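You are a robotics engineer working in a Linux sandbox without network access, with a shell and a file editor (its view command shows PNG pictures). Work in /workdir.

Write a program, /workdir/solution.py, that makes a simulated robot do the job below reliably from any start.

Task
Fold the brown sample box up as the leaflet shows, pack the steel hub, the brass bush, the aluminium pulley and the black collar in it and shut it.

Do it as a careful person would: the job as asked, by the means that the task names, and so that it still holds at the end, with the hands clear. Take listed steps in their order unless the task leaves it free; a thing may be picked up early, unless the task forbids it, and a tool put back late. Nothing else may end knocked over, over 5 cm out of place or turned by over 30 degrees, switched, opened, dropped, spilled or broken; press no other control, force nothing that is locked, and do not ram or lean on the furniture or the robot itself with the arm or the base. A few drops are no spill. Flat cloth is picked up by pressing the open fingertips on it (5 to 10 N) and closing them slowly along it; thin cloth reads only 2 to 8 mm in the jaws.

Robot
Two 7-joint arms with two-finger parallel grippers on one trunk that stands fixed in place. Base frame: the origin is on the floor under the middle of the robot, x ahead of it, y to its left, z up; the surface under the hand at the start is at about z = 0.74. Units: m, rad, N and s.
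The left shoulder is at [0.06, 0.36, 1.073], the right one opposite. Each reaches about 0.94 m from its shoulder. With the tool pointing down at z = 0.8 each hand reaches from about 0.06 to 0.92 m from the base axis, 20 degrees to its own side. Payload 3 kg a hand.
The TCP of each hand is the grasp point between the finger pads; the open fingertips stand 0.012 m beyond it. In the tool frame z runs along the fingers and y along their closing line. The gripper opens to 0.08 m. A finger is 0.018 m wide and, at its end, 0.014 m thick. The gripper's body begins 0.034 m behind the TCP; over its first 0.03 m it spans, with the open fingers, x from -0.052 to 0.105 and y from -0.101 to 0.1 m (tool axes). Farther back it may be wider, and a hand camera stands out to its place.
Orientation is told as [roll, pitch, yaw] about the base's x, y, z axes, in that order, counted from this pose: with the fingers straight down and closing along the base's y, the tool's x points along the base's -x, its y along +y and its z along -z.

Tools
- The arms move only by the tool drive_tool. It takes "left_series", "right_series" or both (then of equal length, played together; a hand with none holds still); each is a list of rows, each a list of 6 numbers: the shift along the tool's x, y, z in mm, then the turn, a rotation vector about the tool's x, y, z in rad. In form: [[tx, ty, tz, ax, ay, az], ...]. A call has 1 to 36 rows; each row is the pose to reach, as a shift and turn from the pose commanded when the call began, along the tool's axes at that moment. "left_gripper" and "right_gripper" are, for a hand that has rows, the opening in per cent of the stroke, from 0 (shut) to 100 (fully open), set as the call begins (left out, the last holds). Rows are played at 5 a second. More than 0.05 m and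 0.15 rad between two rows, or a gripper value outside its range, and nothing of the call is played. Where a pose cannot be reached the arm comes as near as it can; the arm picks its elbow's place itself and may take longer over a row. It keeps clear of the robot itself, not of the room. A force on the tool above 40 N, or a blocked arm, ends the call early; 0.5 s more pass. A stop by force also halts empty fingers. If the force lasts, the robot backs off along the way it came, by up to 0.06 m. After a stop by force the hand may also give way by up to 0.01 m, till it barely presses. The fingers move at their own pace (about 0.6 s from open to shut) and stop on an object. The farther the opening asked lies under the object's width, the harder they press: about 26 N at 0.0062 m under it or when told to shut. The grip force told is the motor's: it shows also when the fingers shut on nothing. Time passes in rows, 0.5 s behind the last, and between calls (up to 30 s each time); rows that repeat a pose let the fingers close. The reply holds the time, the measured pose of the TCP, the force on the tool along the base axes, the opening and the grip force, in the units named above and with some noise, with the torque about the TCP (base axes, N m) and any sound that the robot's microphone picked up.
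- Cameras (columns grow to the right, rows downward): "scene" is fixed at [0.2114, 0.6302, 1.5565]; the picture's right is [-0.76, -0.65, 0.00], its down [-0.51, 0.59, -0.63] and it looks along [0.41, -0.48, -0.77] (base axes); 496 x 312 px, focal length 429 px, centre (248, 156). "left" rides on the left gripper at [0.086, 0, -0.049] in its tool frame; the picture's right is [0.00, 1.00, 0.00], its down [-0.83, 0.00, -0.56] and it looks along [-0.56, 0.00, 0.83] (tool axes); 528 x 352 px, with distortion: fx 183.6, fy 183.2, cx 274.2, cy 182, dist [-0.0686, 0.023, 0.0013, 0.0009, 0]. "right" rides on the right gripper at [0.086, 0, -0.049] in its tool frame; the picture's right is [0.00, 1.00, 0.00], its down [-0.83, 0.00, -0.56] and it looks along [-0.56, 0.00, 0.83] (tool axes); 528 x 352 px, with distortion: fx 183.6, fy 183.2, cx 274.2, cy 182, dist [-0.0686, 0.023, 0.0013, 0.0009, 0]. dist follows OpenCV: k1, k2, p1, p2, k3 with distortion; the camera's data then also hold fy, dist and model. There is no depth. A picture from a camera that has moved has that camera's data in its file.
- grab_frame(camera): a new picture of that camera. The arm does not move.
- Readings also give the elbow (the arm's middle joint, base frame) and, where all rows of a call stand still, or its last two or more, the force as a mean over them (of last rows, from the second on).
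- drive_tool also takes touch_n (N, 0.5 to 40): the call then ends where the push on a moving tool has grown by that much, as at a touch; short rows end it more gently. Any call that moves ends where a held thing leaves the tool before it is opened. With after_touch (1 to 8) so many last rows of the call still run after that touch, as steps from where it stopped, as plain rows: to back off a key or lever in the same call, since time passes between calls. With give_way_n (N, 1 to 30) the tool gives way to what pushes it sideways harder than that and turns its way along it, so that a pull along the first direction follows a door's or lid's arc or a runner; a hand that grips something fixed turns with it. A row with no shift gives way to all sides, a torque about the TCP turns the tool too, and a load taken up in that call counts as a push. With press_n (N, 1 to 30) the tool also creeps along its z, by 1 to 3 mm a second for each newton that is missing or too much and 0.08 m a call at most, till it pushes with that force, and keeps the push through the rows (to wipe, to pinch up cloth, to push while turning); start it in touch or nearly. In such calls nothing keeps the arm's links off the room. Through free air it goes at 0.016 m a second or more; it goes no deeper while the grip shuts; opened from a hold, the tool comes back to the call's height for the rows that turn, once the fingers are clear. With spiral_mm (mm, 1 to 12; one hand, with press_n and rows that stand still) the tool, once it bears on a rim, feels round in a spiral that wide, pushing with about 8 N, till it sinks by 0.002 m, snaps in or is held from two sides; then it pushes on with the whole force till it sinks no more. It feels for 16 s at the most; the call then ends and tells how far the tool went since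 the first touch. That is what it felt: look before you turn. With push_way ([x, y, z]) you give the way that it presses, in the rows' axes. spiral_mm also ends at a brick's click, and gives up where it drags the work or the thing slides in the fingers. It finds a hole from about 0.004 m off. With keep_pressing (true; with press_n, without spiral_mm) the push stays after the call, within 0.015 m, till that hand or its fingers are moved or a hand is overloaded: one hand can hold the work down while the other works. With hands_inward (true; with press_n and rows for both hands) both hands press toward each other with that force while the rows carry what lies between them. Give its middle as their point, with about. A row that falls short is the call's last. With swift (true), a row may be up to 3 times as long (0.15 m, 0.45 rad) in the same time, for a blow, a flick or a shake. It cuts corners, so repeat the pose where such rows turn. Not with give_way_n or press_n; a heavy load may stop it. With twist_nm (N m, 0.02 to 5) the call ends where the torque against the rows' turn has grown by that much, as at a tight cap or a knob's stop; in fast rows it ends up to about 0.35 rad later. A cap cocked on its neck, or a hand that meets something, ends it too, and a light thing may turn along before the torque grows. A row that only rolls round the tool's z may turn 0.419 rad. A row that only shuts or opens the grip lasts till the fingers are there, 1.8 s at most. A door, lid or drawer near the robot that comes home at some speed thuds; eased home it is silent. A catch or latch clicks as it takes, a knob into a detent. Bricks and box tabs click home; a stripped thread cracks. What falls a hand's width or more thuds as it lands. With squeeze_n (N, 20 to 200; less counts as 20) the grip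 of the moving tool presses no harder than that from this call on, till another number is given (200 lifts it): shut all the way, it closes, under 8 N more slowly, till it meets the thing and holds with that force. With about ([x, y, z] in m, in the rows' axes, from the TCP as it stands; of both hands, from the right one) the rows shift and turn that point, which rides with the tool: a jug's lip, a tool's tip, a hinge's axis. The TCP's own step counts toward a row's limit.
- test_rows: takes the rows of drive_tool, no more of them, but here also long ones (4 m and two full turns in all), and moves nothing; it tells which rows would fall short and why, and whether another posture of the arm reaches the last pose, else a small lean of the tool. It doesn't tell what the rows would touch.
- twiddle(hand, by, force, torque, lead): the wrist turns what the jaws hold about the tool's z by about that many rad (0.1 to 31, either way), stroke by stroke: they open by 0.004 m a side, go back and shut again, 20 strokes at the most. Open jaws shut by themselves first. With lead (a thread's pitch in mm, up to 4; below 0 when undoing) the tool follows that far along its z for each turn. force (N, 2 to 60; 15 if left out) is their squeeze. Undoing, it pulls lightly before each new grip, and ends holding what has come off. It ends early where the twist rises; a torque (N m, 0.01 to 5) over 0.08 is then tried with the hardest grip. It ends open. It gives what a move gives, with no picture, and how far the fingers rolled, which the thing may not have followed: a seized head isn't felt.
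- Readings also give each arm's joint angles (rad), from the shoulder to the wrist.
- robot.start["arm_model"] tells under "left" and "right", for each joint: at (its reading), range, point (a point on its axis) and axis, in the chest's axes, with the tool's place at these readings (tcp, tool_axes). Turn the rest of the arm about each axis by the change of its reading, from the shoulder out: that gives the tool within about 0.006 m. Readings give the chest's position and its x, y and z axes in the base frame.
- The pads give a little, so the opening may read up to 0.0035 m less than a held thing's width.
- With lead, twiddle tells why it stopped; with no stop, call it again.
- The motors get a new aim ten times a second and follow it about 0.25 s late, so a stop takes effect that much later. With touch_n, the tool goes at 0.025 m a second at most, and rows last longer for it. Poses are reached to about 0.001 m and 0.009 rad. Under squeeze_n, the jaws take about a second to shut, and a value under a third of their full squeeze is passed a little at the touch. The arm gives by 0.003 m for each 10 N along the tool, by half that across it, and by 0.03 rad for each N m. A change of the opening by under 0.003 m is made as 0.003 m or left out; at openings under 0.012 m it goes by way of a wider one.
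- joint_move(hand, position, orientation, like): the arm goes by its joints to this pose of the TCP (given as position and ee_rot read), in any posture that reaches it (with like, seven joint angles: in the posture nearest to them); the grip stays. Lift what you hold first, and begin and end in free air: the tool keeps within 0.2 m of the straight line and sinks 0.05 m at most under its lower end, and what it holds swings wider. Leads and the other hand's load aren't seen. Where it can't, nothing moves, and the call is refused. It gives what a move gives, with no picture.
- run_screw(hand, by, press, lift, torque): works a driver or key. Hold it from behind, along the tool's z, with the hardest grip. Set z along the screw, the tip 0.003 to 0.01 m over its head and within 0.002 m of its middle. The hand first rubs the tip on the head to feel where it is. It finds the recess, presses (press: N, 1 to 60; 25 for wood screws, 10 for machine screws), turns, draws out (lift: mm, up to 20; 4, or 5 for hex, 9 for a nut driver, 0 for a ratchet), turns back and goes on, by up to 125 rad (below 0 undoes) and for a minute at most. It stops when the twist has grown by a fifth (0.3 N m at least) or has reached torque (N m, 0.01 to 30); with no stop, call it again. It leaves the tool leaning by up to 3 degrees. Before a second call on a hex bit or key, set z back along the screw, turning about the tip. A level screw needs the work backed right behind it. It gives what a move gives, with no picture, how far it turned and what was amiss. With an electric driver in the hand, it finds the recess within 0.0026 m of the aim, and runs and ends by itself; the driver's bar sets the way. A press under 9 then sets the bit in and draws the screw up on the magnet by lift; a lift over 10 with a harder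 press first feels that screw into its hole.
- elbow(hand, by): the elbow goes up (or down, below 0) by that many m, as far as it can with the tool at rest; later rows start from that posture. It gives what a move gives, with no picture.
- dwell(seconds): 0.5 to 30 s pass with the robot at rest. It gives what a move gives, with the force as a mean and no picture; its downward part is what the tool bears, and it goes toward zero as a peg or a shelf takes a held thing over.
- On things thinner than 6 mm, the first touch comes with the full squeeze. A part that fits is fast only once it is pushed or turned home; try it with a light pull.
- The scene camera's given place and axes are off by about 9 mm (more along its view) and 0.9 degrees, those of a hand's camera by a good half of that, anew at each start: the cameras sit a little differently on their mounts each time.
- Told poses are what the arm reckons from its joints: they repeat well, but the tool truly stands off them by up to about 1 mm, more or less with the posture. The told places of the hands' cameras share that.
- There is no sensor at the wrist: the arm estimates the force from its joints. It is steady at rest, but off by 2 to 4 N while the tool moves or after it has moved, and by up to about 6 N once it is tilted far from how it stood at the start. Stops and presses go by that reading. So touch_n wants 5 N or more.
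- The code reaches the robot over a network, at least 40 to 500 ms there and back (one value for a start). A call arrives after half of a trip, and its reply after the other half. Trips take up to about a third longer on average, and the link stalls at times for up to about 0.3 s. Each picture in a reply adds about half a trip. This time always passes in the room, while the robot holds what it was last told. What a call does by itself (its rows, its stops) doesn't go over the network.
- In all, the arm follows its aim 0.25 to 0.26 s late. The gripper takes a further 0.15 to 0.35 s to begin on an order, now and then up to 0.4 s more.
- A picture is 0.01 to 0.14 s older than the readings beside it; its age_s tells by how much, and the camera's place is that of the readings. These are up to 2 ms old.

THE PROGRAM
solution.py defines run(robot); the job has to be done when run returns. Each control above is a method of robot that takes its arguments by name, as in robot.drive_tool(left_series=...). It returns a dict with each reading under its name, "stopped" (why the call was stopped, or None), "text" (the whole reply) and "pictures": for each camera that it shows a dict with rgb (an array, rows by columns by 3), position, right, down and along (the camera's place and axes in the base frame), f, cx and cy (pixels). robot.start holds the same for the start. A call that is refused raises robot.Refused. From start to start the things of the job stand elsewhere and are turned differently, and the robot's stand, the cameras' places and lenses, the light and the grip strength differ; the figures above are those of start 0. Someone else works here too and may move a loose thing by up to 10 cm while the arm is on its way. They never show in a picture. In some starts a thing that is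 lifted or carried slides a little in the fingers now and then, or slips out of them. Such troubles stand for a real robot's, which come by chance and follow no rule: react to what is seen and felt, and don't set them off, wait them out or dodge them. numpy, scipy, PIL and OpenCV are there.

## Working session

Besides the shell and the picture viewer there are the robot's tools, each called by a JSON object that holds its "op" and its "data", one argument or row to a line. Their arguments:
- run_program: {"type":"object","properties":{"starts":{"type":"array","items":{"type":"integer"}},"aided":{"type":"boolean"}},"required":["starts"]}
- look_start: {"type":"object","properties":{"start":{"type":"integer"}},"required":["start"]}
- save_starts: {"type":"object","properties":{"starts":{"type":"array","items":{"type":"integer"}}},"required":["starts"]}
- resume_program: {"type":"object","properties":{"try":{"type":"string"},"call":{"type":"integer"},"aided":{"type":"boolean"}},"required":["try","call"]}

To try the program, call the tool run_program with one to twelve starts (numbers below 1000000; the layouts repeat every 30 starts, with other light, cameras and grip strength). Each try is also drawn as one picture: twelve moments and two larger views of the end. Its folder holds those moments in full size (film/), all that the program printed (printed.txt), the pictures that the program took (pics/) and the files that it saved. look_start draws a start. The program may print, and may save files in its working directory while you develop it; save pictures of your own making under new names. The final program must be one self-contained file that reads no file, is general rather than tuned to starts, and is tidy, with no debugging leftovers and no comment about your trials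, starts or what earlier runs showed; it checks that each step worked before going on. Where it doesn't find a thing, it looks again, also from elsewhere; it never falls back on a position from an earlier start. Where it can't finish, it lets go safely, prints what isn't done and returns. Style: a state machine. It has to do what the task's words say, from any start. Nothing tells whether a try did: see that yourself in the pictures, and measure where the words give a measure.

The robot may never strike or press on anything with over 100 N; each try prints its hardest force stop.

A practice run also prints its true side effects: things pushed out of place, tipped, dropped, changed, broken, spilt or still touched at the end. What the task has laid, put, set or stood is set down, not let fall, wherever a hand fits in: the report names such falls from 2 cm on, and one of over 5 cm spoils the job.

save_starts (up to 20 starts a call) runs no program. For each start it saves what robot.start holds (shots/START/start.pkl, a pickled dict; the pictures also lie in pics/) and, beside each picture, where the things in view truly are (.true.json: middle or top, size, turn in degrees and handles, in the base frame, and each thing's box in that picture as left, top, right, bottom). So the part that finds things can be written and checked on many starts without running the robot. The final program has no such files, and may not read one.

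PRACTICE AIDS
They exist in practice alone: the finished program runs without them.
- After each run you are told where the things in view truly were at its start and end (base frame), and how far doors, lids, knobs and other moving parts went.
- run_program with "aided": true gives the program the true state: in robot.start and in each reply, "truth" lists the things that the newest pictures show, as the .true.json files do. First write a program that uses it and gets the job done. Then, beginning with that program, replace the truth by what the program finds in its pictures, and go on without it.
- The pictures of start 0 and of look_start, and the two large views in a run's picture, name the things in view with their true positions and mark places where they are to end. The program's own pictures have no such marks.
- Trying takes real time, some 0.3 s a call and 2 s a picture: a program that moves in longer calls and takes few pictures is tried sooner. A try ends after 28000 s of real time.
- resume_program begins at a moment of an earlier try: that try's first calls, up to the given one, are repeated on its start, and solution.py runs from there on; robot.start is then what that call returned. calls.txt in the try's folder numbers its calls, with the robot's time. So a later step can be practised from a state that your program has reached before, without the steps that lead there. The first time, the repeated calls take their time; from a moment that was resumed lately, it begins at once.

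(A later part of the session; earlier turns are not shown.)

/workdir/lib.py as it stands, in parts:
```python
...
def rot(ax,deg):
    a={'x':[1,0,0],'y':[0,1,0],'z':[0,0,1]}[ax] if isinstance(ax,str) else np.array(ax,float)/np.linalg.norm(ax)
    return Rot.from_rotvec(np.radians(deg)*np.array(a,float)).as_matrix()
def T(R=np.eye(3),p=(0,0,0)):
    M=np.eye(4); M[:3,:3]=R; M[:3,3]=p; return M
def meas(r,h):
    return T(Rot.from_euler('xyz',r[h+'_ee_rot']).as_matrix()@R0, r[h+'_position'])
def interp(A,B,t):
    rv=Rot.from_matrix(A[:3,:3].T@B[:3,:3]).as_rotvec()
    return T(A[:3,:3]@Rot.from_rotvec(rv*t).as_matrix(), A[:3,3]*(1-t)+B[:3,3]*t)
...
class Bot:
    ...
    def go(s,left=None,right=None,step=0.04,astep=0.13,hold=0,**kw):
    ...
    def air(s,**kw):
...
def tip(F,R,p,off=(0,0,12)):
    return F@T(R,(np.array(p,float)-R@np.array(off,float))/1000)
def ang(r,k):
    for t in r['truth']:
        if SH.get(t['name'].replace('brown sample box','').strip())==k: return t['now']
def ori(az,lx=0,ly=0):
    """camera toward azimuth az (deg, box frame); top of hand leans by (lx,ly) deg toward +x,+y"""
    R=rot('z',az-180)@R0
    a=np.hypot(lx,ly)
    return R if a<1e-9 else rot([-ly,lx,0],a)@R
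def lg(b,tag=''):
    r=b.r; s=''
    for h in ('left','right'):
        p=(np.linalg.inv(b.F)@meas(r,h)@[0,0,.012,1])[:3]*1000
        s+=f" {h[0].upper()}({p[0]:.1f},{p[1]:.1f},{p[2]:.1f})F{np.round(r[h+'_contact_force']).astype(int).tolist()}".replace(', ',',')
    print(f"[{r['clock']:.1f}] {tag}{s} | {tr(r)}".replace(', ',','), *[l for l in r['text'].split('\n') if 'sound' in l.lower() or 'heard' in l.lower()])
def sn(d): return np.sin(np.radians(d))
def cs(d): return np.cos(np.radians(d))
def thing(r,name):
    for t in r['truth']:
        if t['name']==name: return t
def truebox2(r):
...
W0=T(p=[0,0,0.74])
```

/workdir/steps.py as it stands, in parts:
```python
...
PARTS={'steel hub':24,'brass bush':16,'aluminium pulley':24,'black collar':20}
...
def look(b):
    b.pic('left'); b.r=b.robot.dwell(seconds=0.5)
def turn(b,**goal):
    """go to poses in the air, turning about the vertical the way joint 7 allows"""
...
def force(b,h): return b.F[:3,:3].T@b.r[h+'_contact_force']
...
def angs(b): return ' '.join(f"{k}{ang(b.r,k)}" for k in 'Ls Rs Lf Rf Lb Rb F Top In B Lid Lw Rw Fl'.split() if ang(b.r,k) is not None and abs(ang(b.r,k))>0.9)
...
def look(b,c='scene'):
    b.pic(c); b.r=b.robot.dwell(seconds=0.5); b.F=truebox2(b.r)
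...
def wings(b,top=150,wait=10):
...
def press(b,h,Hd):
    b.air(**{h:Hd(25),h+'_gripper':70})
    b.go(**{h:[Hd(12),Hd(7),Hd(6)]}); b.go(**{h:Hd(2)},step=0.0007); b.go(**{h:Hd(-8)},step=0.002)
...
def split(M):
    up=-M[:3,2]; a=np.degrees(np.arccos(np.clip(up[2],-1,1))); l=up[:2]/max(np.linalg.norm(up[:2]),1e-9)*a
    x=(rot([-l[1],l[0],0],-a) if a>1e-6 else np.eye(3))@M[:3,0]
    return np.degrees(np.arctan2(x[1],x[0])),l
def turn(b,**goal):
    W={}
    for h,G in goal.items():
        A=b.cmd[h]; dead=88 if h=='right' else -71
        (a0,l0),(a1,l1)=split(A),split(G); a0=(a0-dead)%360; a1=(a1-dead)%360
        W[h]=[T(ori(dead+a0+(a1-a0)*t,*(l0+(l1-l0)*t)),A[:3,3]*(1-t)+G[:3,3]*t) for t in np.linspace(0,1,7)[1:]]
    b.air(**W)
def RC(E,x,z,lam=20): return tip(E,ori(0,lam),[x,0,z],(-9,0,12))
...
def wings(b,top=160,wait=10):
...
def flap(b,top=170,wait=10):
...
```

{"op": "resume_program", "data": {
  "try": "052_start13",
  "call": 187,
  "aided": true
}}

```text
start 13: the program ran to its end; ended at 755 s after 162 calls; force stops 0; side effects: none; picture: runs/063_start13/film.png
truly, at the start (base frame, m): brown sample box middle [0.508, 0.151, 0.741], turned 0.0 degrees; steel hub middle [0.575, -0.122, 0.75], turned 137.0 degrees; brown sample box inside top [0.508, 0.153, 0.743], turned 0.0 degrees; brass bush middle [0.431, -0.043, 0.75], turned -177.0 degrees; aluminium pulley middle [0.55, -0.251, 0.75], turned -21.0 degrees; black collar middle [0.46, -0.185, 0.748], turned 71.0 degrees; brown sample box back wall middle [0.508, 0.252, 0.741], turned to -0.0 degrees (shut 90.0, open 0.0); brown sample box right back ear middle [0.618, 0.252, 0.741], turned to 0.0 degrees (shut 90.0, open 0.0); brown sample box right side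 middle [0.619, 0.152, 0.741], turned to 0.0 degrees (shut 90.0, open 0.0); brown sample box lid middle [0.508, 0.348, 0.741], turned to 0.0 degrees (shut 90.0, open 0.0); brown sample box right lid wing middle [0.608, 0.351, 0.741], turned to 0.0 degrees (shut 90.0, open 0.0); brown sample box left back ear middle [0.398, 0.251, 0.741], turned to 0.0 degrees (shut 90.0, open 0.0); brown sample box left side middle [0.398, 0.151, 0.741], turned to 0.0 degrees (shut 90.0, open 0.0); brown sample box left lid wing middle [0.407, 0.35, 0.741], turned to 0.0 degrees (shut 90.0, open 0.0); brown sample box front wall middle [0.509, 0.051, 0.741], turned to -0.0 degrees (shut 90.0, open 0.0); brown sample box right front ear middle [0.619, 0.049, 0.741], turned to -0.0 degrees (shut 90.0, open 0.0)
truly, at the end (base frame, m): brown sample box middle [0.422, -0.124, 0.742], turned -34.0 degrees; steel hub middle [0.699, -0.329, 0.75], turned -134.0 degrees; brown sample box inside top [0.423, -0.122, 0.743], turned -34.0 degrees; aluminium pulley middle [0.55, -0.251, 0.75], turned -21.0 degrees; brown sample box lid middle [0.532, 0.039, 0.741], turned to 0.0 degrees (shut 90.0, open 0.0); brown sample box left lid wing middle [0.451, 0.098, 0.742], turned to 0.8 degrees (shut 90.0, open 0.0); brown sample box right lid wing middle [0.617, -0.015, 0.742], turned to 0.1 degrees (shut 90.0, open 0.0); brown sample box lid flap middle [0.584, 0.114, 0.742], turned to 0.1 degrees (shut 90.0, open 0.0); brown sample box back wall middle [0.478, -0.04, 0.742], turned to -0.0 degrees (shut 90.0, open 0.0); brown sample box right back ear middle [0.515, -0.094, 0.766], turned to 82.8 degrees (shut 90.0, open 0.0); brown sample box left back ear middle [0.415, -0.027, 0.766], turned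 to 83.9 degrees (shut 90.0, open 0.0); brown sample box left side middle [0.35, -0.074, 0.766], turned to 88.8 degrees (shut 90.0, open 0.0); brown sample box right side middle [0.493, -0.173, 0.766], turned to 88.8 degrees (shut 90.0, open 0.0); brown sample box inner wall middle [0.382, -0.181, 0.767], turned to 99.5 degrees (shut 90.0, open 0.0); brown sample box wall top middle [0.38, -0.184, 0.79], turned to 79.5 degrees (shut 90.0, open 0.0); leaflet middle [0.846, 0.263, 0.873], turned -79.0 degrees
truly, parts that move: brown sample box back wall turns from 90 (shut) to 0 (open) degrees: -0 at the start, -0 to -0 on the way, -0 at the end; brown sample box right back ear turns from 90 (shut) to 0 (open) degrees: 0 at the start, 0 to 82.9 on the way, 82.8 at the end; brown sample box right side turns from 90 (shut) to 0 (open) degrees: 0 at the start, 0 to 88.9 on the way, 88.8 at the end; brown sample box lid turns from 90 (shut) to 0 (open) degrees: 0 at the start, 0 to 0 on the way, 0 at the end; brown sample box right lid wing turns from 90 (shut) to 0 (open) degrees: 0 at the start, 0 to 0.1 on the way, 0.1 at the end; brown sample box left back ear turns from 90 (shut) to 0 (open) degrees: 0 at the start, 0 to 83.9 on the way, 83.9 at the end; brown sample box left side turns from 90 (shut) to 0 (open) degrees: 0 at the start, 0 to 88.9 on the way, 88.8 at the end; brown sample box left lid wing turns from 90 (shut) to 0 (open) degrees: 0 at the start, 0 to 9.1 on the way, 0.8 at the end
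resync {'left': array([0.03 , 0.196]), 'right': array([0.033, 0.175])}
[470.8] held L(-136.0,207.4,20.1)F[1,0,0] R(35.4,220.8,6.0)F[-7,-3,25] | box[0.418,-0.122,0.742] y-35.0 t0 Rb=82.9 Lb=83.9 Ls=88.9 Rs=88.9 In=99.4
m1 g5 N11 l0 z-0.5: e116.0 120.7,-0.1 l0.5 N11 0.0|-0.2:0.0,N11 1.5:2.2,N9 2.8:4.3,N5 (4.3) 4.1:6.1,N5 6.1:7.8,N5  [ 0.422 -0.123]
m-1 g5 N11 l0 z-0.5: e116.0 120.3,0.0 l0.6 N11 0.1|0.2:0.2,N9 1.7:2.6,N8 3.1:4.4,N7 (4.4) 4.4:6.2,N5 7.8:0.6,N-0  [ 0.422 -0.122]
m1 g5 N11 l0 z-2: e116.0 120.0,0.0 l0.3 N11 0.4|0.3:1.1,N8 1.2:2.0,N8 2.7:4.3,N8 (4.3) 3.9:6.1,N5 5.1:7.7,N7  [ 0.422 -0.122]
m-1 g5 N11 l0 z-2: e116.7 120.4,-0.1 l0.6 N13 0.1|0.0:0.2,N9 1.2:1.8,N8 3.2:4.8,N6 (4.8) 4.3:6.5,N6 7.7:0.5,N-0  [ 0.422 -0.122]
m1 g5 N11 l2 z-1: e116.0 119.8,0.1 l2.6 N10 0.3|0.5:1.0,N8 1.2:2.1,N8 2.6:4.2,N7 (4.2) 4.1:6.4,N7 5.7:7.4,N7  [ 0.422 -0.122]
m-1 g5 N11 l2 z-1: e116.0 120.2,-0.1 l2.7 N13 0.3|0.5:1.2,N8 1.6:2.6,N8 2.5:4.2,N6 (4.2) 4.0:6.1,N6 5.4:7.7,N5  [ 0.422 -0.122]
m1 g5 N11 l4 z-1: e114.3 119.8,-0.2 l4.9 N14 0.1|0.5:0.9,N8 1.1:1.7,N8 2.4:3.7,N7 (3.9) 3.9:6.0,N7 5.1:7.7,N6  [ 0.422 -0.122]
m1 g5 N6 l2 z-1: e118.0 119.9,0.1 l2.2 N5 0.5|0.6:1.5,N2 2.0:3.2,N2 4.2:6.5,N2 (6.5) 5.2:7.9,N2 6.3:9.1,N3  [ 0.422 -0.122]
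m1 g5 N16 l2 z-1: e112.0 119.0,-0.2 l2.8 N16 0.2|-0.1:0.3,N12 0.9:1.4,N13 2.5:4.0,N9 (4.0) 4.0:6.1,N9 5.3:8.0,N9  [ 0.424 -0.123]
m1 g10 N11 l2 z-1: e114.0 118.7,-0.1 l2.8 N11 0.3|0.2:0.6,N9 1.5:2.5,N8 2.5:3.9,N8 (4.0) 4.9:7.7,N6 5.7:8.9,N4  [ 0.424 -0.123]
m1 g0 N11 l2 z-1: e112.0 118.6,-0.4 l2.9 N14 0.0|0.3:0.0,N14 1.9:2.1,N13 3.1:3.5,N13 (3.5) 3.8:4.8,N13 5.2:6.9,N12  [ 0.424 -0.123]
m1 g0 N11 l0 z-1: e112.5 118.5,-0.3 l0.6 N11 0.2|0.3:0.0,N10 1.7:1.6,N10 3.5:4.1,N8 (4.1) 4.6:5.1,N9 7.7:0.8,N-1  [ 0.424 -0.123]
```

```bash
cd /workdir
cat > solution.py <<'EOF'
import sys; sys.path.insert(0,'/workdir')
from steps import *
def run(robot):
    b=Bot(robot); look(b)
    for s in (-1,1):
        F=b.F=truebox2(b.r); w,h=('left','right') if s<0 else ('right','left'); k='Lw' if s<0 else 'Rw'
        def Hd(z): return tip(F,ori(s*90,0,s*15),[-s*35,212,z],(9,0,12))
        EE=lambda: truebox2(b.r)@T(rot('z',0 if s>0 else 180))@T(p=[0,s*.207,0]); E=EE()
        turn(b,**{h:Hd(100),w:tip(E,ori(0),[150,0,100])})
        b.air(**{w:tip(E,ori(0),[135,0,20]),w+'_gripper':40})
        press(b,h,Hd); lg(b,'held'); zt=0.1 if s<0 else 1.2
        for m,g,N,lean,up,low in [(1,5,12,2,5,1.5),(-1,5,12,2,5,1.5),(1,5,12,2,5,0.7),(1,5,12,2,6,2.5),(1,3.5,12,2,5,1.5),(1,5,12,4,6,1.5),(1,5,9,2,5,1.5)]:
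            span=52; z0=zt-0.7
            def W(e1,z1,e2,z2):
                if m<0: e1,z1,e2,z2=e2,z2,e1,z1
                R=rot('z',np.degrees((e2-e1)/span))@rot('x',np.degrees((z1-z2)/span))@ori(0,-lean)
                return tip(E,R,[(e1+e2)/2,0,(z1+z2)/2],(-9,0,12))
            def fing(y): return (np.linalg.inv(E)@meas(b.r,w)@[-.009,y*m*span/2000,.012,1])[:3]*1000
            def n(): return E[:3,0]@b.r[w+'_contact_force']
            def st():
                p,q=fing(-1),fing(1)
                return f"{p[0]:.1f},{p[2]-zt:.1f}/{q[0]:.1f},{q[2]-zt:.1f} N{n():.0f} {ang(b.r,k)}|"
            b.go(**{w:[W(126,8,126+g,8),W(126,zt+3,126+g,zt+4)]},step=0.005); b.go(**{w:W(126,z0,126+g,z0+1.5)},step=0.0005)
            e=120; b.go(**{w:W(e,z0,e+g,z0+1.5)},step=0.0005); 
            for i in range(5):
                if n()>N-1: break
                e-=min(2,(N-n())/1.5); b.go(**{w:W(e,z0,e+g,z0+1.5)},step=0.0005)
            o=f'm{m} g{g} N{N} l{lean} u{up} lo{low}: e{e:.1f} {ang(b.r,k)}|'
            hi,lo=zt+up,zt+low
            b.go(**{w:W(e,hi,e+g,lo)},step=0.0005); o+=st()
            b.go(**{w:W(e,hi,e,lo)},step=0.0005); o+=st()
            b.go(**{w:W(e+g,hi,e,lo)},step=0.0005); o+=st()
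            b.go(**{w:W(e+g,lo,e,hi)},step=0.0005); o+=f'{ang(b.r,k)} '
            b.go(**{w:[W(e,lo,e,hi),W(e,lo,e+g,hi)]},step=0.0005); o+=f'{ang(b.r,k)} '
            print(o)
            b.go(**{w:W(130,10,130,10)},step=0.003)
        b.go(**{w:W(150,70,150,70)}); b.go(**{h:[Hd(5),Hd(70)]})
EOF
```

```text
(no output)
```

{"op": "resume_program", "data": {
  "try": "052_start13",
  "call": 187,
  "aided": true
}}

```text
start 13: the program ran to its end; ended at 808 s after 188 calls; force stops 0; side effects: none; picture: runs/064_start13/film.png
truly, at the start (base frame, m): brown sample box middle [0.508, 0.151, 0.741], turned 0.0 degrees; steel hub middle [0.575, -0.122, 0.75], turned 137.0 degrees; brown sample box inside top [0.508, 0.153, 0.743], turned 0.0 degrees; brass bush middle [0.431, -0.043, 0.75], turned -177.0 degrees; aluminium pulley middle [0.55, -0.251, 0.75], turned -21.0 degrees; black collar middle [0.46, -0.185, 0.748], turned 71.0 degrees; brown sample box back wall middle [0.508, 0.252, 0.741], turned to -0.0 degrees (shut 90.0, open 0.0); brown sample box right back ear middle [0.618, 0.252, 0.741], turned to 0.0 degrees (shut 90.0, open 0.0); brown sample box right side middle [0.619, 0.152, 0.741], turned to 0.0 degrees (shut 90.0, open 0.0); brown sample box lid middle [0.508, 0.348, 0.741], turned to 0.0 degrees (shut 90.0, open 0.0); brown sample box right lid wing middle [0.608, 0.351, 0.741], turned to 0.0 degrees (shut 90.0, open 0.0); brown sample box left back ear middle [0.398, 0.251, 0.741], turned to 0.0 degrees (shut 90.0, open 0.0); brown sample box left side middle [0.398, 0.151, 0.741], turned to 0.0 degrees (shut 90.0, open 0.0); brown sample box left lid wing middle [0.407, 0.35, 0.741], turned to 0.0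 degrees (shut 90.0, open 0.0); brown sample box front wall middle [0.509, 0.051, 0.741], turned to -0.0 degrees (shut 90.0, open 0.0); brown sample box right front ear middle [0.619, 0.049, 0.741], turned to -0.0 degrees (shut 90.0, open 0.0)
truly, at the end (base frame, m): brown sample box middle [0.421, -0.123, 0.742], turned -35.0 degrees; steel hub middle [0.699, -0.329, 0.75], turned -134.0 degrees; brown sample box inside top [0.422, -0.121, 0.743], turned -35.0 degrees; aluminium pulley middle [0.55, -0.251, 0.75], turned -21.0 degrees; brown sample box lid middle [0.532, 0.039, 0.741], turned to 0.0 degrees (shut 90.0, open 0.0); brown sample box right lid wing middle [0.617, -0.016, 0.742], turned to 0.1 degrees (shut 90.0, open 0.0); brown sample box left lid wing middle [0.452, 0.098, 0.742], turned to 0.3 degrees (shut 90.0, open 0.0); brown sample box lid flap middle [0.584, 0.114, 0.742], turned to 0.1 degrees (shut 90.0, open 0.0); brown sample box back wall middle [0.478, -0.04, 0.742], turned to -0.0 degrees (shut 90.0, open 0.0); brown sample box left back ear middle [0.415, -0.026, 0.766], turned to 83.8 degrees (shut 90.0, open 0.0); brown sample box right back ear middle [0.514, -0.094, 0.766], turned to 82.8 degrees (shut 90.0, open 0.0); brown sample box left side middle [0.349, -0.073, 0.766], turned to 88.8 degrees (shut 90.0, open 0.0); brown sample box right side middle [0.492, -0.172, 0.766], turned to 88.8 degrees (shut 90.0, open 0.0); brown sample box inner wall middle [0.381, -0.18, 0.767], turned to 99.5 degrees (shut 90.0, open 0.0); brown sample box wall top middle [0.379, -0.183, 0.79], turned to 79.5 degrees (shut 90.0, open 0.0); brown sample box front wall middle [0.377, -0.186, 0.766], turned to 89.5 degrees (shut 90.0, open 0.0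)
truly, parts that move: brown sample box back wall turns from 90 (shut) to 0 (open) degrees: -0 at the start, -0 to -0 on the way, -0 at the end; brown sample box right back ear turns from 90 (shut) to 0 (open) degrees: 0 at the start, 0 to 82.9 on the way, 82.8 at the end; brown sample box right side turns from 90 (shut) to 0 (open) degrees: 0 at the start, 0 to 88.9 on the way, 88.8 at the end; brown sample box lid turns from 90 (shut) to 0 (open) degrees: 0 at the start, 0 to 0 on the way, 0 at the end; brown sample box right lid wing turns from 90 (shut) to 0 (open) degrees: 0 at the start, 0 to 13 on the way, 0.1 at the end; brown sample box left back ear turns from 90 (shut) to 0 (open) degrees: 0 at the start, 0 to 83.9 on the way, 83.8 at the end; brown sample box left side turns from 90 (shut) to 0 (open) degrees: 0 at the start, 0 to 88.9 on the way, 88.8 at the end; brown sample box left lid wing turns from 90 (shut) to 0 (open) degrees: 0 at the start, 0 to 10.7 on the way, 0.3 at the end
resync {'left': array([0.03 , 0.196]), 'right': array([0.033, 0.175])}
[470.8] held L(-136.0,207.4,20.1)F[1,0,0] R(35.4,220.8,6.0)F[-7,-3,25] | box[0.418,-0.122,0.742] y-35.0 t0 Rb=82.9 Lb=83.9 Ls=88.9 Rs=88.9 In=99.4
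m1 g5 N12 l2 u5 lo1.5: e115.2 0.0|119.2,3.5/123.9,0.2 N6 5.4|119.5,3.6/120.0,0.0 N12 5.0|123.7,3.8/119.3,0.1 N8 5.0|9.7 3.9 
m-1 g5 N12 l2 u5 lo1.5: e114.0 0.8|118.7,3.1/123.2,-0.0 N10 5.8|119.2,3.2/119.1,-0.1 N12 6.0|122.9,3.6/118.5,0.1 N8 5.2|10.7 4.2 
m1 g5 N12 l2 u5 lo0.7: e114.0 1.1|118.0,4.5/122.9,0.2 N7 8.0|118.5,4.7/118.8,0.3 N11 7.4|122.7,4.7/118.5,0.2 N8 4.5|10.6 4.2 
m1 g5 N12 l2 u6 lo2.5: e112.0 1.1|117.0,3.9/121.4,0.7 N9 7.0|117.3,4.2/117.7,0.7 N12 6.4|121.3,4.8/117.0,1.2 N8 7.0|9.6 5.5 
m1 g3.5 N12 l2 u5 lo1.5: e112.0 -0.0|117.2,3.4/120.2,0.0 N9 5.2|117.6,3.6/118.0,0.1 N13 5.0|119.8,3.8/117.2,0.2 N10 5.3|8.9 4.2 
m1 g5 N12 l4 u6 lo1.5: e112.5 1.1|117.0,4.5/121.6,0.2 N9 7.6|118.0,4.5/118.2,0.2 N10 7.3|122.0,5.0/117.8,0.3 N10 4.4|9.5 3.8 
m1 g5 N9 l2 u5 lo1.5: e114.0 0.4|117.2,4.3/122.1,0.9 N6 6.7|117.9,3.7/118.2,0.0 N8 5.4|122.2,3.7/117.8,0.1 N6 5.4|10.6 5.3 
[650.0] held L(-34.9,203.9,4.5)F[-8,2,27] R(134.7,207.3,21.0)F[0,2,1] | box[0.422,-0.123,0.742] y-34.0 t0 Lb=83.9 Rb=82.8 Rs=88.8 Ls=88.8 In=99.4
m1 g5 N12 l2 u5 lo1.5: e115.1 1.6|121.7,6.0/125.9,2.6 N11 8.2|122.4,6.8/122.3,3.2 N12 7.6|126.2,6.6/121.7,2.9 N10 7.6|12.2 7.6 
m-1 g5 N12 l2 u5 lo1.5: e116.0 0.5|121.7,4.9/126.4,1.9 N10 7.8|122.1,5.5/122.4,2.2 N11 7.4|126.4,5.4/122.1,2.1 N9 7.4|10.3 7.0 
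m1 g5 N12 l2 u5 lo0.7: e114.2 0.8|121.8,5.4/126.0,1.3 N10 8.4|122.5,6.3/122.4,2.0 N14 6.2|126.1,6.1/121.7,1.6 N12 5.9|10.1 4.6 
m1 g5 N12 l2 u6 lo2.5: e114.8 1.6|122.1,6.2/126.4,2.9 N12 9.8|122.0,6.9/121.9,3.2 N12 10.0|126.2,6.4/121.5,2.7 N9 9.2|13.0 8.5 
m1 g3.5 N12 l2 u5 lo1.5: e115.3 0.0|122.0,5.1/125.0,1.8 N11 7.5|122.5,6.1/122.5,2.4 N13 5.8|125.0,5.4/121.9,1.6 N10 4.8|8.9 7.3 
m1 g5 N12 l4 u6 lo1.5: e114.3 1.2|121.6,6.5/125.8,2.3 N13 10.3|122.4,6.8/122.3,2.2 N15 8.3|126.2,6.6/121.6,2.0 N10 7.8|11.9 7.3 
m1 g5 N9 l2 u5 lo1.5: e116.4 0.6|122.1,4.8/126.4,1.5 N9 7.3|122.4,5.6/122.4,2.0 N10 7.5|126.2,5.6/121.8,1.9 N8 7.0|11.4 6.6
```

```bash
cd /workdir && cat > solution.py <<'EOF'
import sys; sys.path.insert(0,'/workdir')
from steps import *
def run(robot):
    b=Bot(robot); look(b)
    for s in (-1,1):
        F=b.F=truebox2(b.r); w,h=('left','right') if s<0 else ('right','left'); k='Lw' if s<0 else 'Rw'
        def Hd(z): return tip(F,ori(s*90,0,s*15),[-s*40,212,z],(9,0,12))
        EE=lambda: truebox2(b.r)@T(rot('z',0 if s>0 else 180))@T(p=[0,s*.207,0]); E=EE()
        turn(b,**{h:Hd(100),w:tip(E,ori(0),[150,0,100])})
        b.air(**{w:tip(E,ori(0),[135,0,20]),w+'_gripper':40})
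        press(b,h,Hd); lg(b,'held'); zt=0.1 if s<0 else 1.2
        trials=[(1,5,12,2,-2,5,1.5),(-1,5,12,2,-2,5,1.5),(1,5,12,2,-4,5,1.5),(-1,5,12,2,-6,5,1.5),(1,5,9,2,-4,5,1.5),(1,5,12,2,-4,5,1.5)]
        for it,(m,g,N,lean1,lean2,up,low) in enumerate(trials):
            span=52; z0=zt-0.7; lean=lean1
            def W(e1,z1,e2,z2):
                if m<0: e1,z1,e2,z2=e2,z2,e1,z1
                R=rot('z',np.degrees((e2-e1)/span))@rot('x',np.degrees((z1-z2)/span))@ori(0,-lean)
                return tip(E,R,[(e1+e2)/2,0,(z1+z2)/2+max(0,-lean)*0.31],(-9,0,12))
            def fing(y): return (np.linalg.inv(E)@meas(b.r,w)@[-.009,y*m*span/2000,.012,1])[:3]*1000
            def n(): return E[:3,0]@b.r[w+'_contact_force']
            def st():
                p,q=fing(-1),fing(1)
                return f"{p[2]-zt:.1f}/{q[2]-zt:.1f} N{n():.0f} {ang(b.r,k)}|"
            b.go(**{w:[W(126,8,126+g,8),W(126,zt+3,126+g,zt+4)]},step=0.005); b.go(**{w:W(126,z0,126+g,z0+1.5)},step=0.0005)
            e=120; b.go(**{w:W(e,z0,e+g,z0+1.5)},step=0.0005); 
            for i in range(5):
                if n()>N-1: break
                e-=min(2,(N-n())/1.5); b.go(**{w:W(e,z0,e+g,z0+1.5)},step=0.0005)
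            o=f'm{m} N{N} l{lean2}: e{e:.1f} {ang(b.r,k)}|'
            hi,lo=zt+up,zt+low
            b.go(**{w:W(e,hi,e+g,lo)},step=0.0005); o+=st()
            b.go(**{w:[W(e,hi,e,lo),W(e+g,hi,e,lo)]},step=0.0005); o+=st(); lean=lean2
            b.go(**{w:W(e+g,lo,e,hi)},step=0.0005,astep=0.015); o+=st()
            b.go(**{w:[W(e,lo,e,hi),W(e,lo,e+g,hi)]},step=0.0005); o+=st()
            if it==len(trials)-1:
                e-=0.7
                b.go(**{w:W(e,hi,e+g,lo)},step=0.0005); o+=st()
                b.go(**{w:[W(e,hi,e,lo),W(e+g,hi,e,lo)]},step=0.0005); o+=st()
                L=38.8
                def arc(t):
                    x=e+L*(cs(t)-cs(12)); z=L*(sn(t)-sn(15)); return W(x+g,hi+z,x,lo+z)
                for a,c in ((15,30),(30,50)):
                    b.go(**{w:[arc(t) for t in np.linspace(a,c,9)]},step=0.0015); o+=st()
            print(o)
            b.go(**{w:W(133,10,133,10)},step=0.003)
        b.go(**{w:W(150,70,150,70)}); b.go(**{h:[Hd(5),Hd(70)]}); lg(b,'end')
    wings(b,160); look(b); flap(b,170); look(b); print(angs(b))
EOF
```

```text
(no output)
```

{"op": "resume_program", "data": {
  "try": "052_start13",
  "call": 187,
  "aided": true
}}

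```text
start 13: the program ran to its end; ended at 927 s after 202 calls; force stops 0; side effects: none; picture: runs/065_start13/film.png
truly, at the start (base frame, m): brown sample box middle [0.508, 0.151, 0.741], turned 0.0 degrees; steel hub middle [0.575, -0.122, 0.75], turned 137.0 degrees; brown sample box inside top [0.508, 0.153, 0.743], turned 0.0 degrees; brass bush middle [0.431, -0.043, 0.75], turned -177.0 degrees; aluminium pulley middle [0.55, -0.251, 0.75], turned -21.0 degrees; black collar middle [0.46, -0.185, 0.748], turned 71.0 degrees; brown sample box back wall middle [0.508, 0.252, 0.741], turned to -0.0 degrees (shut 90.0, open 0.0); brown sample box right back ear middle [0.618, 0.252, 0.741], turned to 0.0 degrees (shut 90.0, open 0.0); brown sample box right side middle [0.619, 0.152, 0.741], turned to 0.0 degrees (shut 90.0, open 0.0); brown sample box lid middle [0.508, 0.348, 0.741], turned to 0.0 degrees (shut 90.0, open 0.0); brown sample box right lid wing middle [0.608, 0.351, 0.741], turned to 0.0 degrees (shut 90.0, open 0.0); brown sample box left back ear middle [0.398, 0.251, 0.741], turned to 0.0 degrees (shut 90.0, open 0.0); brown sample box left side middle [0.398, 0.151, 0.741], turned to 0.0 degrees (shut 90.0, open 0.0); brown sample box left lid wing middle [0.407, 0.35, 0.741], turned to 0.0 degrees (shut 90.0, open 0.0); brown sample box front wall middle [0.509, 0.051, 0.741], turned to -0.0 degrees (shut 90.0, open 0.0); brown sample box right front ear middle [0.619, 0.049, 0.741], turned to -0.0 degrees (shut 90.0, open 0.0)
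truly, at the end (base frame, m): brown sample box middle [0.42, -0.121, 0.742], turned -35.0 degrees; steel hub middle [0.699, -0.329, 0.75], turned -134.0 degrees; brown sample box inside top [0.421, -0.12, 0.743], turned -35.0 degrees; aluminium pulley middle [0.55, -0.251, 0.75], turned -21.0 degrees; brown sample box lid flap middle [0.572, 0.094, 0.761], turned to 103.3 degrees (shut 90.0, open 0.0); brown sample box lid middle [0.533, 0.04, 0.741], turned to 0.0 degrees (shut 90.0, open 0.0); brown sample box left lid wing middle [0.47, 0.088, 0.76], turned to 98.8 degrees (shut 90.0, open 0.0); brown sample box right lid wing middle [0.6, -0.004, 0.76], turned to 96.2 degrees (shut 90.0, open 0.0); brown sample box back wall middle [0.478, -0.038, 0.742], turned to -0.0 degrees (shut 90.0, open 0.0); brown sample box left back ear middle [0.415, -0.024, 0.766], turned to 83.8 degrees (shut 90.0, open 0.0); brown sample box right back ear middle [0.514, -0.093, 0.766], turned to 82.7 degrees (shut 90.0, open 0.0); brown sample box left side middle [0.349, -0.071, 0.766], turned to 88.7 degrees (shut 90.0, open 0.0); brown sample box right side middle [0.492, -0.171, 0.766], turned to 88.7 degrees (shut 90.0, open 0.0); brown sample box wall top middle [0.378, -0.181, 0.79], turned to 79.5 degrees (shut 90.0, open 0.0); brown sample box inner wall middle [0.38, -0.178, 0.767], turned to 99.5 degrees (shut 90.0, open 0.0); leaflet middle [0.846, 0.263, 0.873], turned -79.0 degrees
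truly, parts that move: brown sample box back wall turns from 90 (shut) to 0 (open) degrees: -0 at the start, -0.1 to -0 on the way, -0 at the end; brown sample box right back ear turns from 90 (shut) to 0 (open) degrees: 0 at the start, 0 to 82.9 on the way, 82.7 at the end; brown sample box right side turns from 90 (shut) to 0 (open) degrees: 0 at the start, 0 to 88.9 on the way, 88.7 at the end; brown sample box lid turns from 90 (shut) to 0 (open) degrees: 0 at the start, 0 to 0 on the way, 0 at the end; brown sample box right lid wing turns from 90 (shut) to 0 (open) degrees: 0 at the start, 0 to 160.7 on the way, 96.2 at the end; brown sample box left back ear turns from 90 (shut) to 0 (open) degrees: 0 at the start, 0 to 83.9 on the way, 83.8 at the end; brown sample box left side turns from 90 (shut) to 0 (open) degrees: 0 at the start, 0 to 88.9 on the way, 88.7 at the end; brown sample box left lid wing turns from 90 (shut) to 0 (open) degrees: 0 at the start, 0 to 165.1 on the way, 98.8 at the end
 l-4: e112.3 0.4|3.6/0.2 N8 5.7|3.8/0.1 N10 5.4|1.3/4.7 N8 10.8|1.3/4.5 N8 8.3|
m-1 N12 l-6: e112.0 0.0|3.3/-0.0 N10 5.3|3.5/0.1 N10 5.3|2.0/5.1 N6 11.4|1.7/5.3 N6 11.7|
m1 N9 l-4: e112.6 0.3|3.9/0.3 N7 5.9|4.2/0.5 N7 5.3|1.2/4.5 N6 10.6|1.3/4.7 N7 8.2|
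m1 N12 l-4: e112.0 0.4|3.4/0.2 N9 5.2|3.6/0.1 N11 5.0|1.2/4.3 N9 10.6|1.3/4.7 N6 8.5|4.3/1.1 N7 12.3|5.0/1.2 N7 12.3|15.0/11.0 N10 27.1|27.1/23.4 N12 50.7|
[636.3] end L(-158.3,207.0,70.5)F[0,-1,-1] R(40.3,220.3,72.7)F[-2,1,0] | box[0.422,-0.123,0.742] y-35.0 t0 Lw=23.0 Rb=82.8 Lb=83.9 Ls=88.8 Rs=88.8 In=99.4
[648.4] held L(-39.9,203.9,4.5)F[-6,2,29] R(134.8,206.6,20.6)F[0,2,1] | box[0.422,-0.123,0.742] y-35.0 t0 Lw=23.0 Lb=83.9 Rb=82.8 Rs=88.8 Ls=88.8 In=99.4
m1 N12 l-2: e114.4 2.0|6.1/2.5 N10 8.2|6.8/2.7 N9 7.2|3.0/5.9 N9 12.1|3.5/6.8 N9 9.5|
m-1 N12 l-2: e115.1 0.6|4.7/1.5 N8 7.6|4.7/1.5 N9 6.7|1.1/4.7 N8 11.1|1.4/5.2 N8 11.3|
m1 N12 l-4: e114.9 0.6|4.6/0.9 N11 7.7|4.8/1.1 N9 6.5|1.7/4.9 N8 11.7|1.6/5.1 N8 9.0|
m-1 N12 l-6: e114.4 0.6|4.7/1.9 N12 7.8|5.1/1.8 N9 7.2|2.4/5.9 N9 13.3|2.4/6.1 N9 13.4|
m1 N9 l-4: e116.0 0.6|4.9/1.3 N7 7.7|4.2/0.3 N7 5.8|1.6/4.8 N6 11.6|1.0/4.3 N6 8.6|
m1 N12 l-4: e114.0 0.8|4.6/0.9 N10 7.7|4.6/0.9 N11 6.5|1.6/4.8 N10 11.6|2.1/5.5 N11 10.6|6.0/2.4 N12 14.9|6.1/2.3 N9 14.5|16.4/12.6 N10 30.5|28.2/24.5 N9 53.4|
[806.7] end L(-40.0,203.3,72.4)F[1,-1,-1] R(159.0,207.1,69.1)F[-1,1,0] | box[0.421,-0.122,0.742] y-35.0 t0 Rw=24.4 Lw=23.0 Lb=83.8 Rb=82.8 Ls=88.8 Rs=88.8 Top=79.5
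Ls88.8 Rs88.8 Rf89.6 Lb83.8 Rb82.8 Lw61.5 Rw68.3
[828.0] over L(-72.3,207.4,20.7)F[-2,3,3] R(73.0,207.2,21.0)F[1,-1,4] | box[0.42,-0.122,0.742] y-35.0 t0 Rw=131.6 Lw=134.3 Lb=83.8 Rb=82.8 Ls=88.8 Rs=88.8 Rf=89.6
140 145.2 142.9 [-2.  1.  2.] [ 1. -1.  6.]
150 154.0 153.1 [-3.  0.  4.] [1. 1. 6.]
160 164.0 160.4 [-6.  2.  9.] [1. 1. 8.]
rest Ls88.7 Rs88.7 Rf89.6 Lb83.8 Rb82.8 Lw98.9 Rw96.2
Fl N12 0.0 | N10 4.9 | N12 11.4 | N11 30.0 | N9 49.9 | 
Ls88.7 Rs88.7 Lb83.8 Rb82.8 Top79.5 In99.5 Lw98.8 Rw96.2 Fl64.9
[901.4] over L(0.1,257.6,20.5)F[2,1,2] R(-0.1,170.8,3.8)F[-9,-6,29] | box[0.421,-0.121,0.742] y-35.0 t0 Fl=134.3 Lw=98.8 Rw=96.2 Lb=83.8 Rb=82.8 Ls=88.7 Rs=88.7 In=99.5 Top=79.5
140 144.2 [2. 1. 2.]
150 153.1 [-0.  3.  4.]
160 158.8 [-1.  5.  8.]
170 169.7 [-2.  7. 15.]
[925.9] rest L(0.3,319.3,89.6)F[1,-2,-1] R(-0.5,169.8,89.2)F[0,1,-1] | box[0.42,-0.121,0.742] y-35.0 t0 Fl=103.3 Lw=98.8 Rw=96.2 Lb=83.8 Rb=82.7 Ls=88.7 Rs=88.7 Top=79.5 In=99.5
Ls88.7 Rs88.7 Lb83.8 Rb82.7 Top79.5 In99.5 Lw98.8 Rw96.2 Fl103.3
```

```bash
cd /workdir && tail -1 runs/065_start13/calls.txt
cat >> steps.py <<'EOF'
def lidpt(B,L,s,off=1.5):
    d=lambda a: np.array([cs(a),sn(a)])
    return np.array([76.6,1.5])+48.1*d(B)+s*d(B+L)+off*d(B+L-90)
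def raise_lid(b,top=25,wait=10):
    F=b.F=truebox2(b.r); E=F@T(rot('z',90))
    P=lambda F,z: tip(F,ori(0),[0,-73.3,z])
    tilt=lambda a: F@T(p=[0,-.078,0])@T(rot('x',a))@T(p=[0,.078,0])
    turn(b,right=P(F,70),left=RC(E,295,80)); b.air(left=RC(E,290,30),left_gripper=0)
    b.go(right=P(F,22),right_gripper=50,step=0.01)
    b.go(right=P(F,22),right_gripper=0,squeeze_n=50,hold=4)
    b.go(right=P(tilt(10),23),astep=0.02); lg(b,'tilt')
    b.go(left=[RC(E,285,12),RC(E,254,12)],step=0.005); lg(b,'under')
    b.go(right=P(F,22),left=RC(E,254,14),astep=0.02); lg(b,'down')
    def at(B,L,s=126): return RC(E,*lidpt(B,L,s))
    for path in ([(3,2),(10,8),(20,12),(35,13)],[(50,13),(65,13)],[(80,13),(90,13)],[(90,top)]):
        b.go(left=[at(*p) for p in path],step=0.008); print(path[-1],angs(b),force(b,'left').round(),force(b,'right').round())
    b.r=b.robot.dwell(seconds=wait)
    b.go(left=[at(90,13),at(75,5),at(60,0),at(45,0),at(30,0)],step=0.015); b.go(left=RC(E,290,220))
    b.go(right=P(F,22),right_gripper=50,hold=2); b.go(right=P(F,120)); look(b); lg(b,'raised')
def pack(b):
    F=b.F
    for name,xy in (('steel hub',(-30,-28)),('aluminium pulley',(30,24)),('black collar',(36,-30)),('brass bush',(-36,24))):
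        p=np.array(thing(b.r,name)['centre'][:2])*1000; az=split(tip(F,ori(-90),[0,0,0]))[0]
        turn(b,right=tip(W0,ori(az),[*p,100])); b.go(right=tip(W0,ori(az),[*p,35]),right_gripper=(2*PARTS[name]+16)/.8); b.go(right=tip(W0,ori(az),[*p,6]),step=0.005)
        b.go(right=b.cmd['right'],right_gripper=0,squeeze_n=25,hold=5)
        b.go(right=tip(W0,ori(az),[*p,90]),step=0.02); b.air(right=tip(F,ori(-90),[*xy,90])); f1=b.robot.dwell(seconds=1)['right_mean force']
        b.go(right=tip(F,ori(-90),[*xy,14]),step=0.005); b.go(right=tip(F,ori(-90),[*xy,8.5]),step=0.0007); lg(b,name)
        b.go(right=b.cmd['right'],right_gripper=(2*PARTS[name]+5)/.8,hold=3); b.go(right=tip(F,ori(-90),[*xy,90]),step=0.01); print(f1,b.robot.dwell(seconds=1)['right_mean force'])
    b.go(right=tip(F,ori(-90),[60,-200,150])); look(b); lg(b,'packed')
def shut(b):
    F=b.F=truebox2(b.r); E=F@T(rot('z',90))
    def at(B,L,s=115,off=1.5): return RC(E,*lidpt(B,L,s,off),np.interp(L,[50,85],[20,0]))
    b.air(left=at(40,0))
    for path in ([(55,5),(70,15),(90,25)],[(90,45)],[(90,60)],[(90,70)],[(90,78)],[(90,85)],[(90,90)],[(90,91.5)]):
        b.go(left=[at(*p) for p in path],step=0.004); lg(b,str(path[-1]))
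    b.r=b.robot.dwell(seconds=5); lg(b,'held')
    b.go(left=at(90,90,115,8),step=0.001); lg(b,'up8')
    b.go(left=at(90,90,115,150),step=0.01); look(b); lg(b,'free')
    b.r=b.robot.dwell(seconds=20); print(angs(b))
EOF
cat > solution.py <<'EOF'
import sys; sys.path.insert(0,'/workdir')
from steps import *
def run(robot):
    b=Bot(robot); look(b)
    raise_lid(b); print(angs(b)); pack(b); shut(b)
EOF
```

```text
389 927.2 s dwell
```

{"op": "resume_program", "data": {
  "try": "065_start13",
  "call": 389,
  "aided": true
}}

```text
start 13: the program crashed; ended at 1058 s after 56 calls; force stops 0; side effects: none; picture: runs/066_start13/film.png
truly, at the start (base frame, m): brown sample box middle [0.508, 0.151, 0.741], turned 0.0 degrees; steel hub middle [0.575, -0.122, 0.75], turned 137.0 degrees; brown sample box inside top [0.508, 0.153, 0.743], turned 0.0 degrees; brass bush middle [0.431, -0.043, 0.75], turned -177.0 degrees; aluminium pulley middle [0.55, -0.251, 0.75], turned -21.0 degrees; black collar middle [0.46, -0.185, 0.748], turned 71.0 degrees; brown sample box back wall middle [0.508, 0.252, 0.741], turned to -0.0 degrees (shut 90.0, open 0.0); brown sample box right back ear middle [0.618, 0.252, 0.741], turned to 0.0 degrees (shut 90.0, open 0.0); brown sample box right side middle [0.619, 0.152, 0.741], turned to 0.0 degrees (shut 90.0, open 0.0); brown sample box lid middle [0.508, 0.348, 0.741], turned to 0.0 degrees (shut 90.0, open 0.0); brown sample box right lid wing middle [0.608, 0.351, 0.741], turned to 0.0 degrees (shut 90.0, open 0.0); brown sample box left back ear middle [0.398, 0.251, 0.741], turned to 0.0 degrees (shut 90.0, open 0.0); brown sample box left side middle [0.398, 0.151, 0.741], turned to 0.0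 degrees (shut 90.0, open 0.0); brown sample box left lid wing middle [0.407, 0.35, 0.741], turned to 0.0 degrees (shut 90.0, open 0.0); brown sample box front wall middle [0.509, 0.051, 0.741], turned to -0.0 degrees (shut 90.0, open 0.0); brown sample box right front ear middle [0.619, 0.049, 0.741], turned to -0.0 degrees (shut 90.0, open 0.0)
truly, at the end (base frame, m): brown sample box middle [0.42, -0.122, 0.741], turned -35.0 degrees; steel hub middle [0.379, -0.127, 0.753], turned -134.0 degrees; brown sample box inside top [0.421, -0.12, 0.743], turned -35.0 degrees; brass bush middle [0.619, -0.329, 0.75], turned -82.0 degrees; aluminium pulley middle [0.547, -0.252, 0.75], turned 3.0 degrees; brown sample box wall top middle [0.378, -0.182, 0.79], turned to 76.7 degrees (shut 90.0, open 0.0); brown sample box inner wall middle [0.38, -0.178, 0.767], turned to 102.2 degrees (shut 90.0, open 0.0); brown sample box front wall middle [0.376, -0.184, 0.766], turned to 89.6 degrees (shut 90.0, open 0.0); brown sample box right side middle [0.491, -0.172, 0.766], turned to 88.7 degrees (shut 90.0, open 0.0); brown sample box lid flap middle [0.543, 0.053, 0.877], turned to 84.2 degrees (shut 90.0, open 0.0); brown sample box right back ear middle [0.513, -0.094, 0.766], turned to 83.1 degrees (shut 90.0, open 0.0); brown sample box left side middle [0.349, -0.071, 0.766], turned to 88.8 degrees (shut 90.0, open 0.0); brown sample box back wall middle [0.476, -0.042, 0.754], turned to 32.2 degrees (shut 90.0, open 0.0); brown sample box left back ear middle [0.415, -0.025, 0.766], turned to 84.0 degrees (shut 90.0, open 0.0); brown sample box right lid wing middle [0.578, -0.036, 0.83], turned to 96.1 degrees (shut 90.0, open 0.0); brown sample box lid middle [0.519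, 0.018, 0.814], turned to 9.1 degrees (shut 90.0, open 0.0)
truly, parts that move: brown sample box back wall turns from 90 (shut) to 0 (open) degrees: -0 at the start, -0.1 to 90.5 on the way, 32.2 at the end; brown sample box right back ear turns from 90 (shut) to 0 (open) degrees: 0 at the start, 0 to 83.1 on the way, 83.1 at the end; brown sample box right side turns from 90 (shut) to 0 (open) degrees: 0 at the start, 0 to 88.9 on the way, 88.7 at the end; brown sample box lid turns from 90 (shut) to 0 (open) degrees: 0 at the start, -0.3 to 23.5 on the way, 9.1 at the end; brown sample box right lid wing turns from 90 (shut) to 0 (open) degrees: 0 at the start, 0 to 160.7 on the way, 96.1 at the end; brown sample box left back ear turns from 90 (shut) to 0 (open) degrees: 0 at the start, 0 to 84 on the way, 84 at the end; brown sample box left side turns from 90 (shut) to 0 (open) degrees: 0 at the start, 0 to 88.9 on the way, 88.8 at the end; brown sample box left lid wing turns from 90 (shut) to 0 (open) degrees: 0 at the start, 0 to 165.1 on the way, 98.8 at the end
98.8 Rw=96.1 Lb=83.8
[946.5] down L(0.2,263.3,10.5)F[2,0,-2] R(-0.7,-74.2,22.8)F[-2,0,1] | box[0.42,-0.122,0.742] y-35.0 t0 In=101.3 F=89.9 Top=79.1 Fl=103.4 Rf=89.7 Lid=6.0 Rw=96.1 Lw=98.8 Ls=88.7 Rs=88.7 Lb=83.8
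(35, 13) Ls88.8 Rs88.8 Rf90.0 Lb83.8 F90.5 Top79.0 In101.4 Lid13.1 Lw98.8 Rw96.1 Fl103.4 [ 1.  1. -0.] [-1.  1.  0.]
(65, 13) Ls88.8 Rs88.8 Rf89.9 F90.4 Top78.9 In101.5 B64.4 Lid12.0 Lw98.8 Rw96.1 Fl103.4 [ 2.  2. -2.] [-0. -0.  1.]
(90, 13) Ls88.8 Rs88.8 Rf89.7 F90.2 Top78.6 In101.8 B90.5 Lid11.7 Lw98.8 Rw96.1 Fl103.4 [2. 1. 0.] [-1. -0.  0.]
(90, 25) Ls88.8 Rs88.8 Rf89.7 F90.2 Top78.3 In102.1 B90.5 Lid22.5 Lw98.8 Rw96.1 Fl73.9 [1. 6. 3.] [-2. -3. -1.]
[979.2] raised L(1.1,298.7,216.3)F[1,-2,0] R(-0.5,-73.6,120.8)F[-2,3,0] | box[0.42,-0.122,0.741] y-35.0 t0 Top=76.7 In=102.2 F=89.6 Rf=89.6 Fl=84.2 Ls=88.8 Rs=88.7 Lb=84.0 Rb=83.1 Lid=9.1 B=32.2
Ls88.8 Rs88.7 Rf89.6 Lb84.0 Rb83.1 F89.6 Top76.7 In102.2 B32.2 Lid9.1 Fl84.2
[1002.1] steel hub L(1.1,298.7,216.3)F[1,-1,0] R(-30.5,-28.6,9.1)F[-1,1,0] | box[0.42,-0.122,0.741] y-35.0 t0 In=102.2 F=89.6 Top=76.7 Ls=88.8 Rf=89.6 Lb=84.0 Rs=88.7 Fl=84.2 B=32.2 Rb=83.1 Lid=9.1
[-0.33, 1.23, -1.02] [-0.05, 2.62, -1.15]
STOPPED stopped in row 4 (right hand): the held thing left the tool; the commanded pose is now the measured one
[1026.7] aluminium pulley L(1.1,298.7,216.3)F[0,0,0] R(30.3,24.2,8.3)F[-1,3,2] | box[0.42,-0.122,0.741] y-35.0 t0 Rb=83.1 Rs=88.7 B=32.2 In=102.2 Rf=89.6 Lb=84.0 F=89.6 Top=76.7 Ls=88.8 Fl=84.2 Lid=9.1
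[-1.04, 1.34, 1.33] [-0.71, 2.21, -0.31]
STOPPED stopped in row 5 (right hand): the held thing left the tool; the commanded pose is now the measured one
[1051.5] black collar L(1.1,298.5,216.2)F[0,-2,-2] R(36.0,-29.7,8.5)F[-1,0,2] | box[0.42,-0.122,0.741] y-35.0 t0 Rf=89.6 In=102.2 F=89.6 Rs=88.7 Top=76.7 Rb=83.1 Ls=88.8 Fl=84.2 B=32.2 Lb=84.0 Lid=9.1
[-0.74, 0.73, 1.18] [-0.1, 1.45, -1.59]
Traceback (most recent call last):
  File "solution.py", line 5, in run
    raise_lid(b); print(angs(b)); pack(b); shut(b)
                                  ~~~~^^^
  File "/workdir/steps.py", line 482, in pack
    p=np.array(thing(b.r,name)['centre'][:2])*1000; az=split(tip(F,ori(-90),[0,0,0]))[0]
               ~~~~~~~~~~~~~~~^^^^^^^^^^
TypeError: 'NoneType' object is not subscriptable
```

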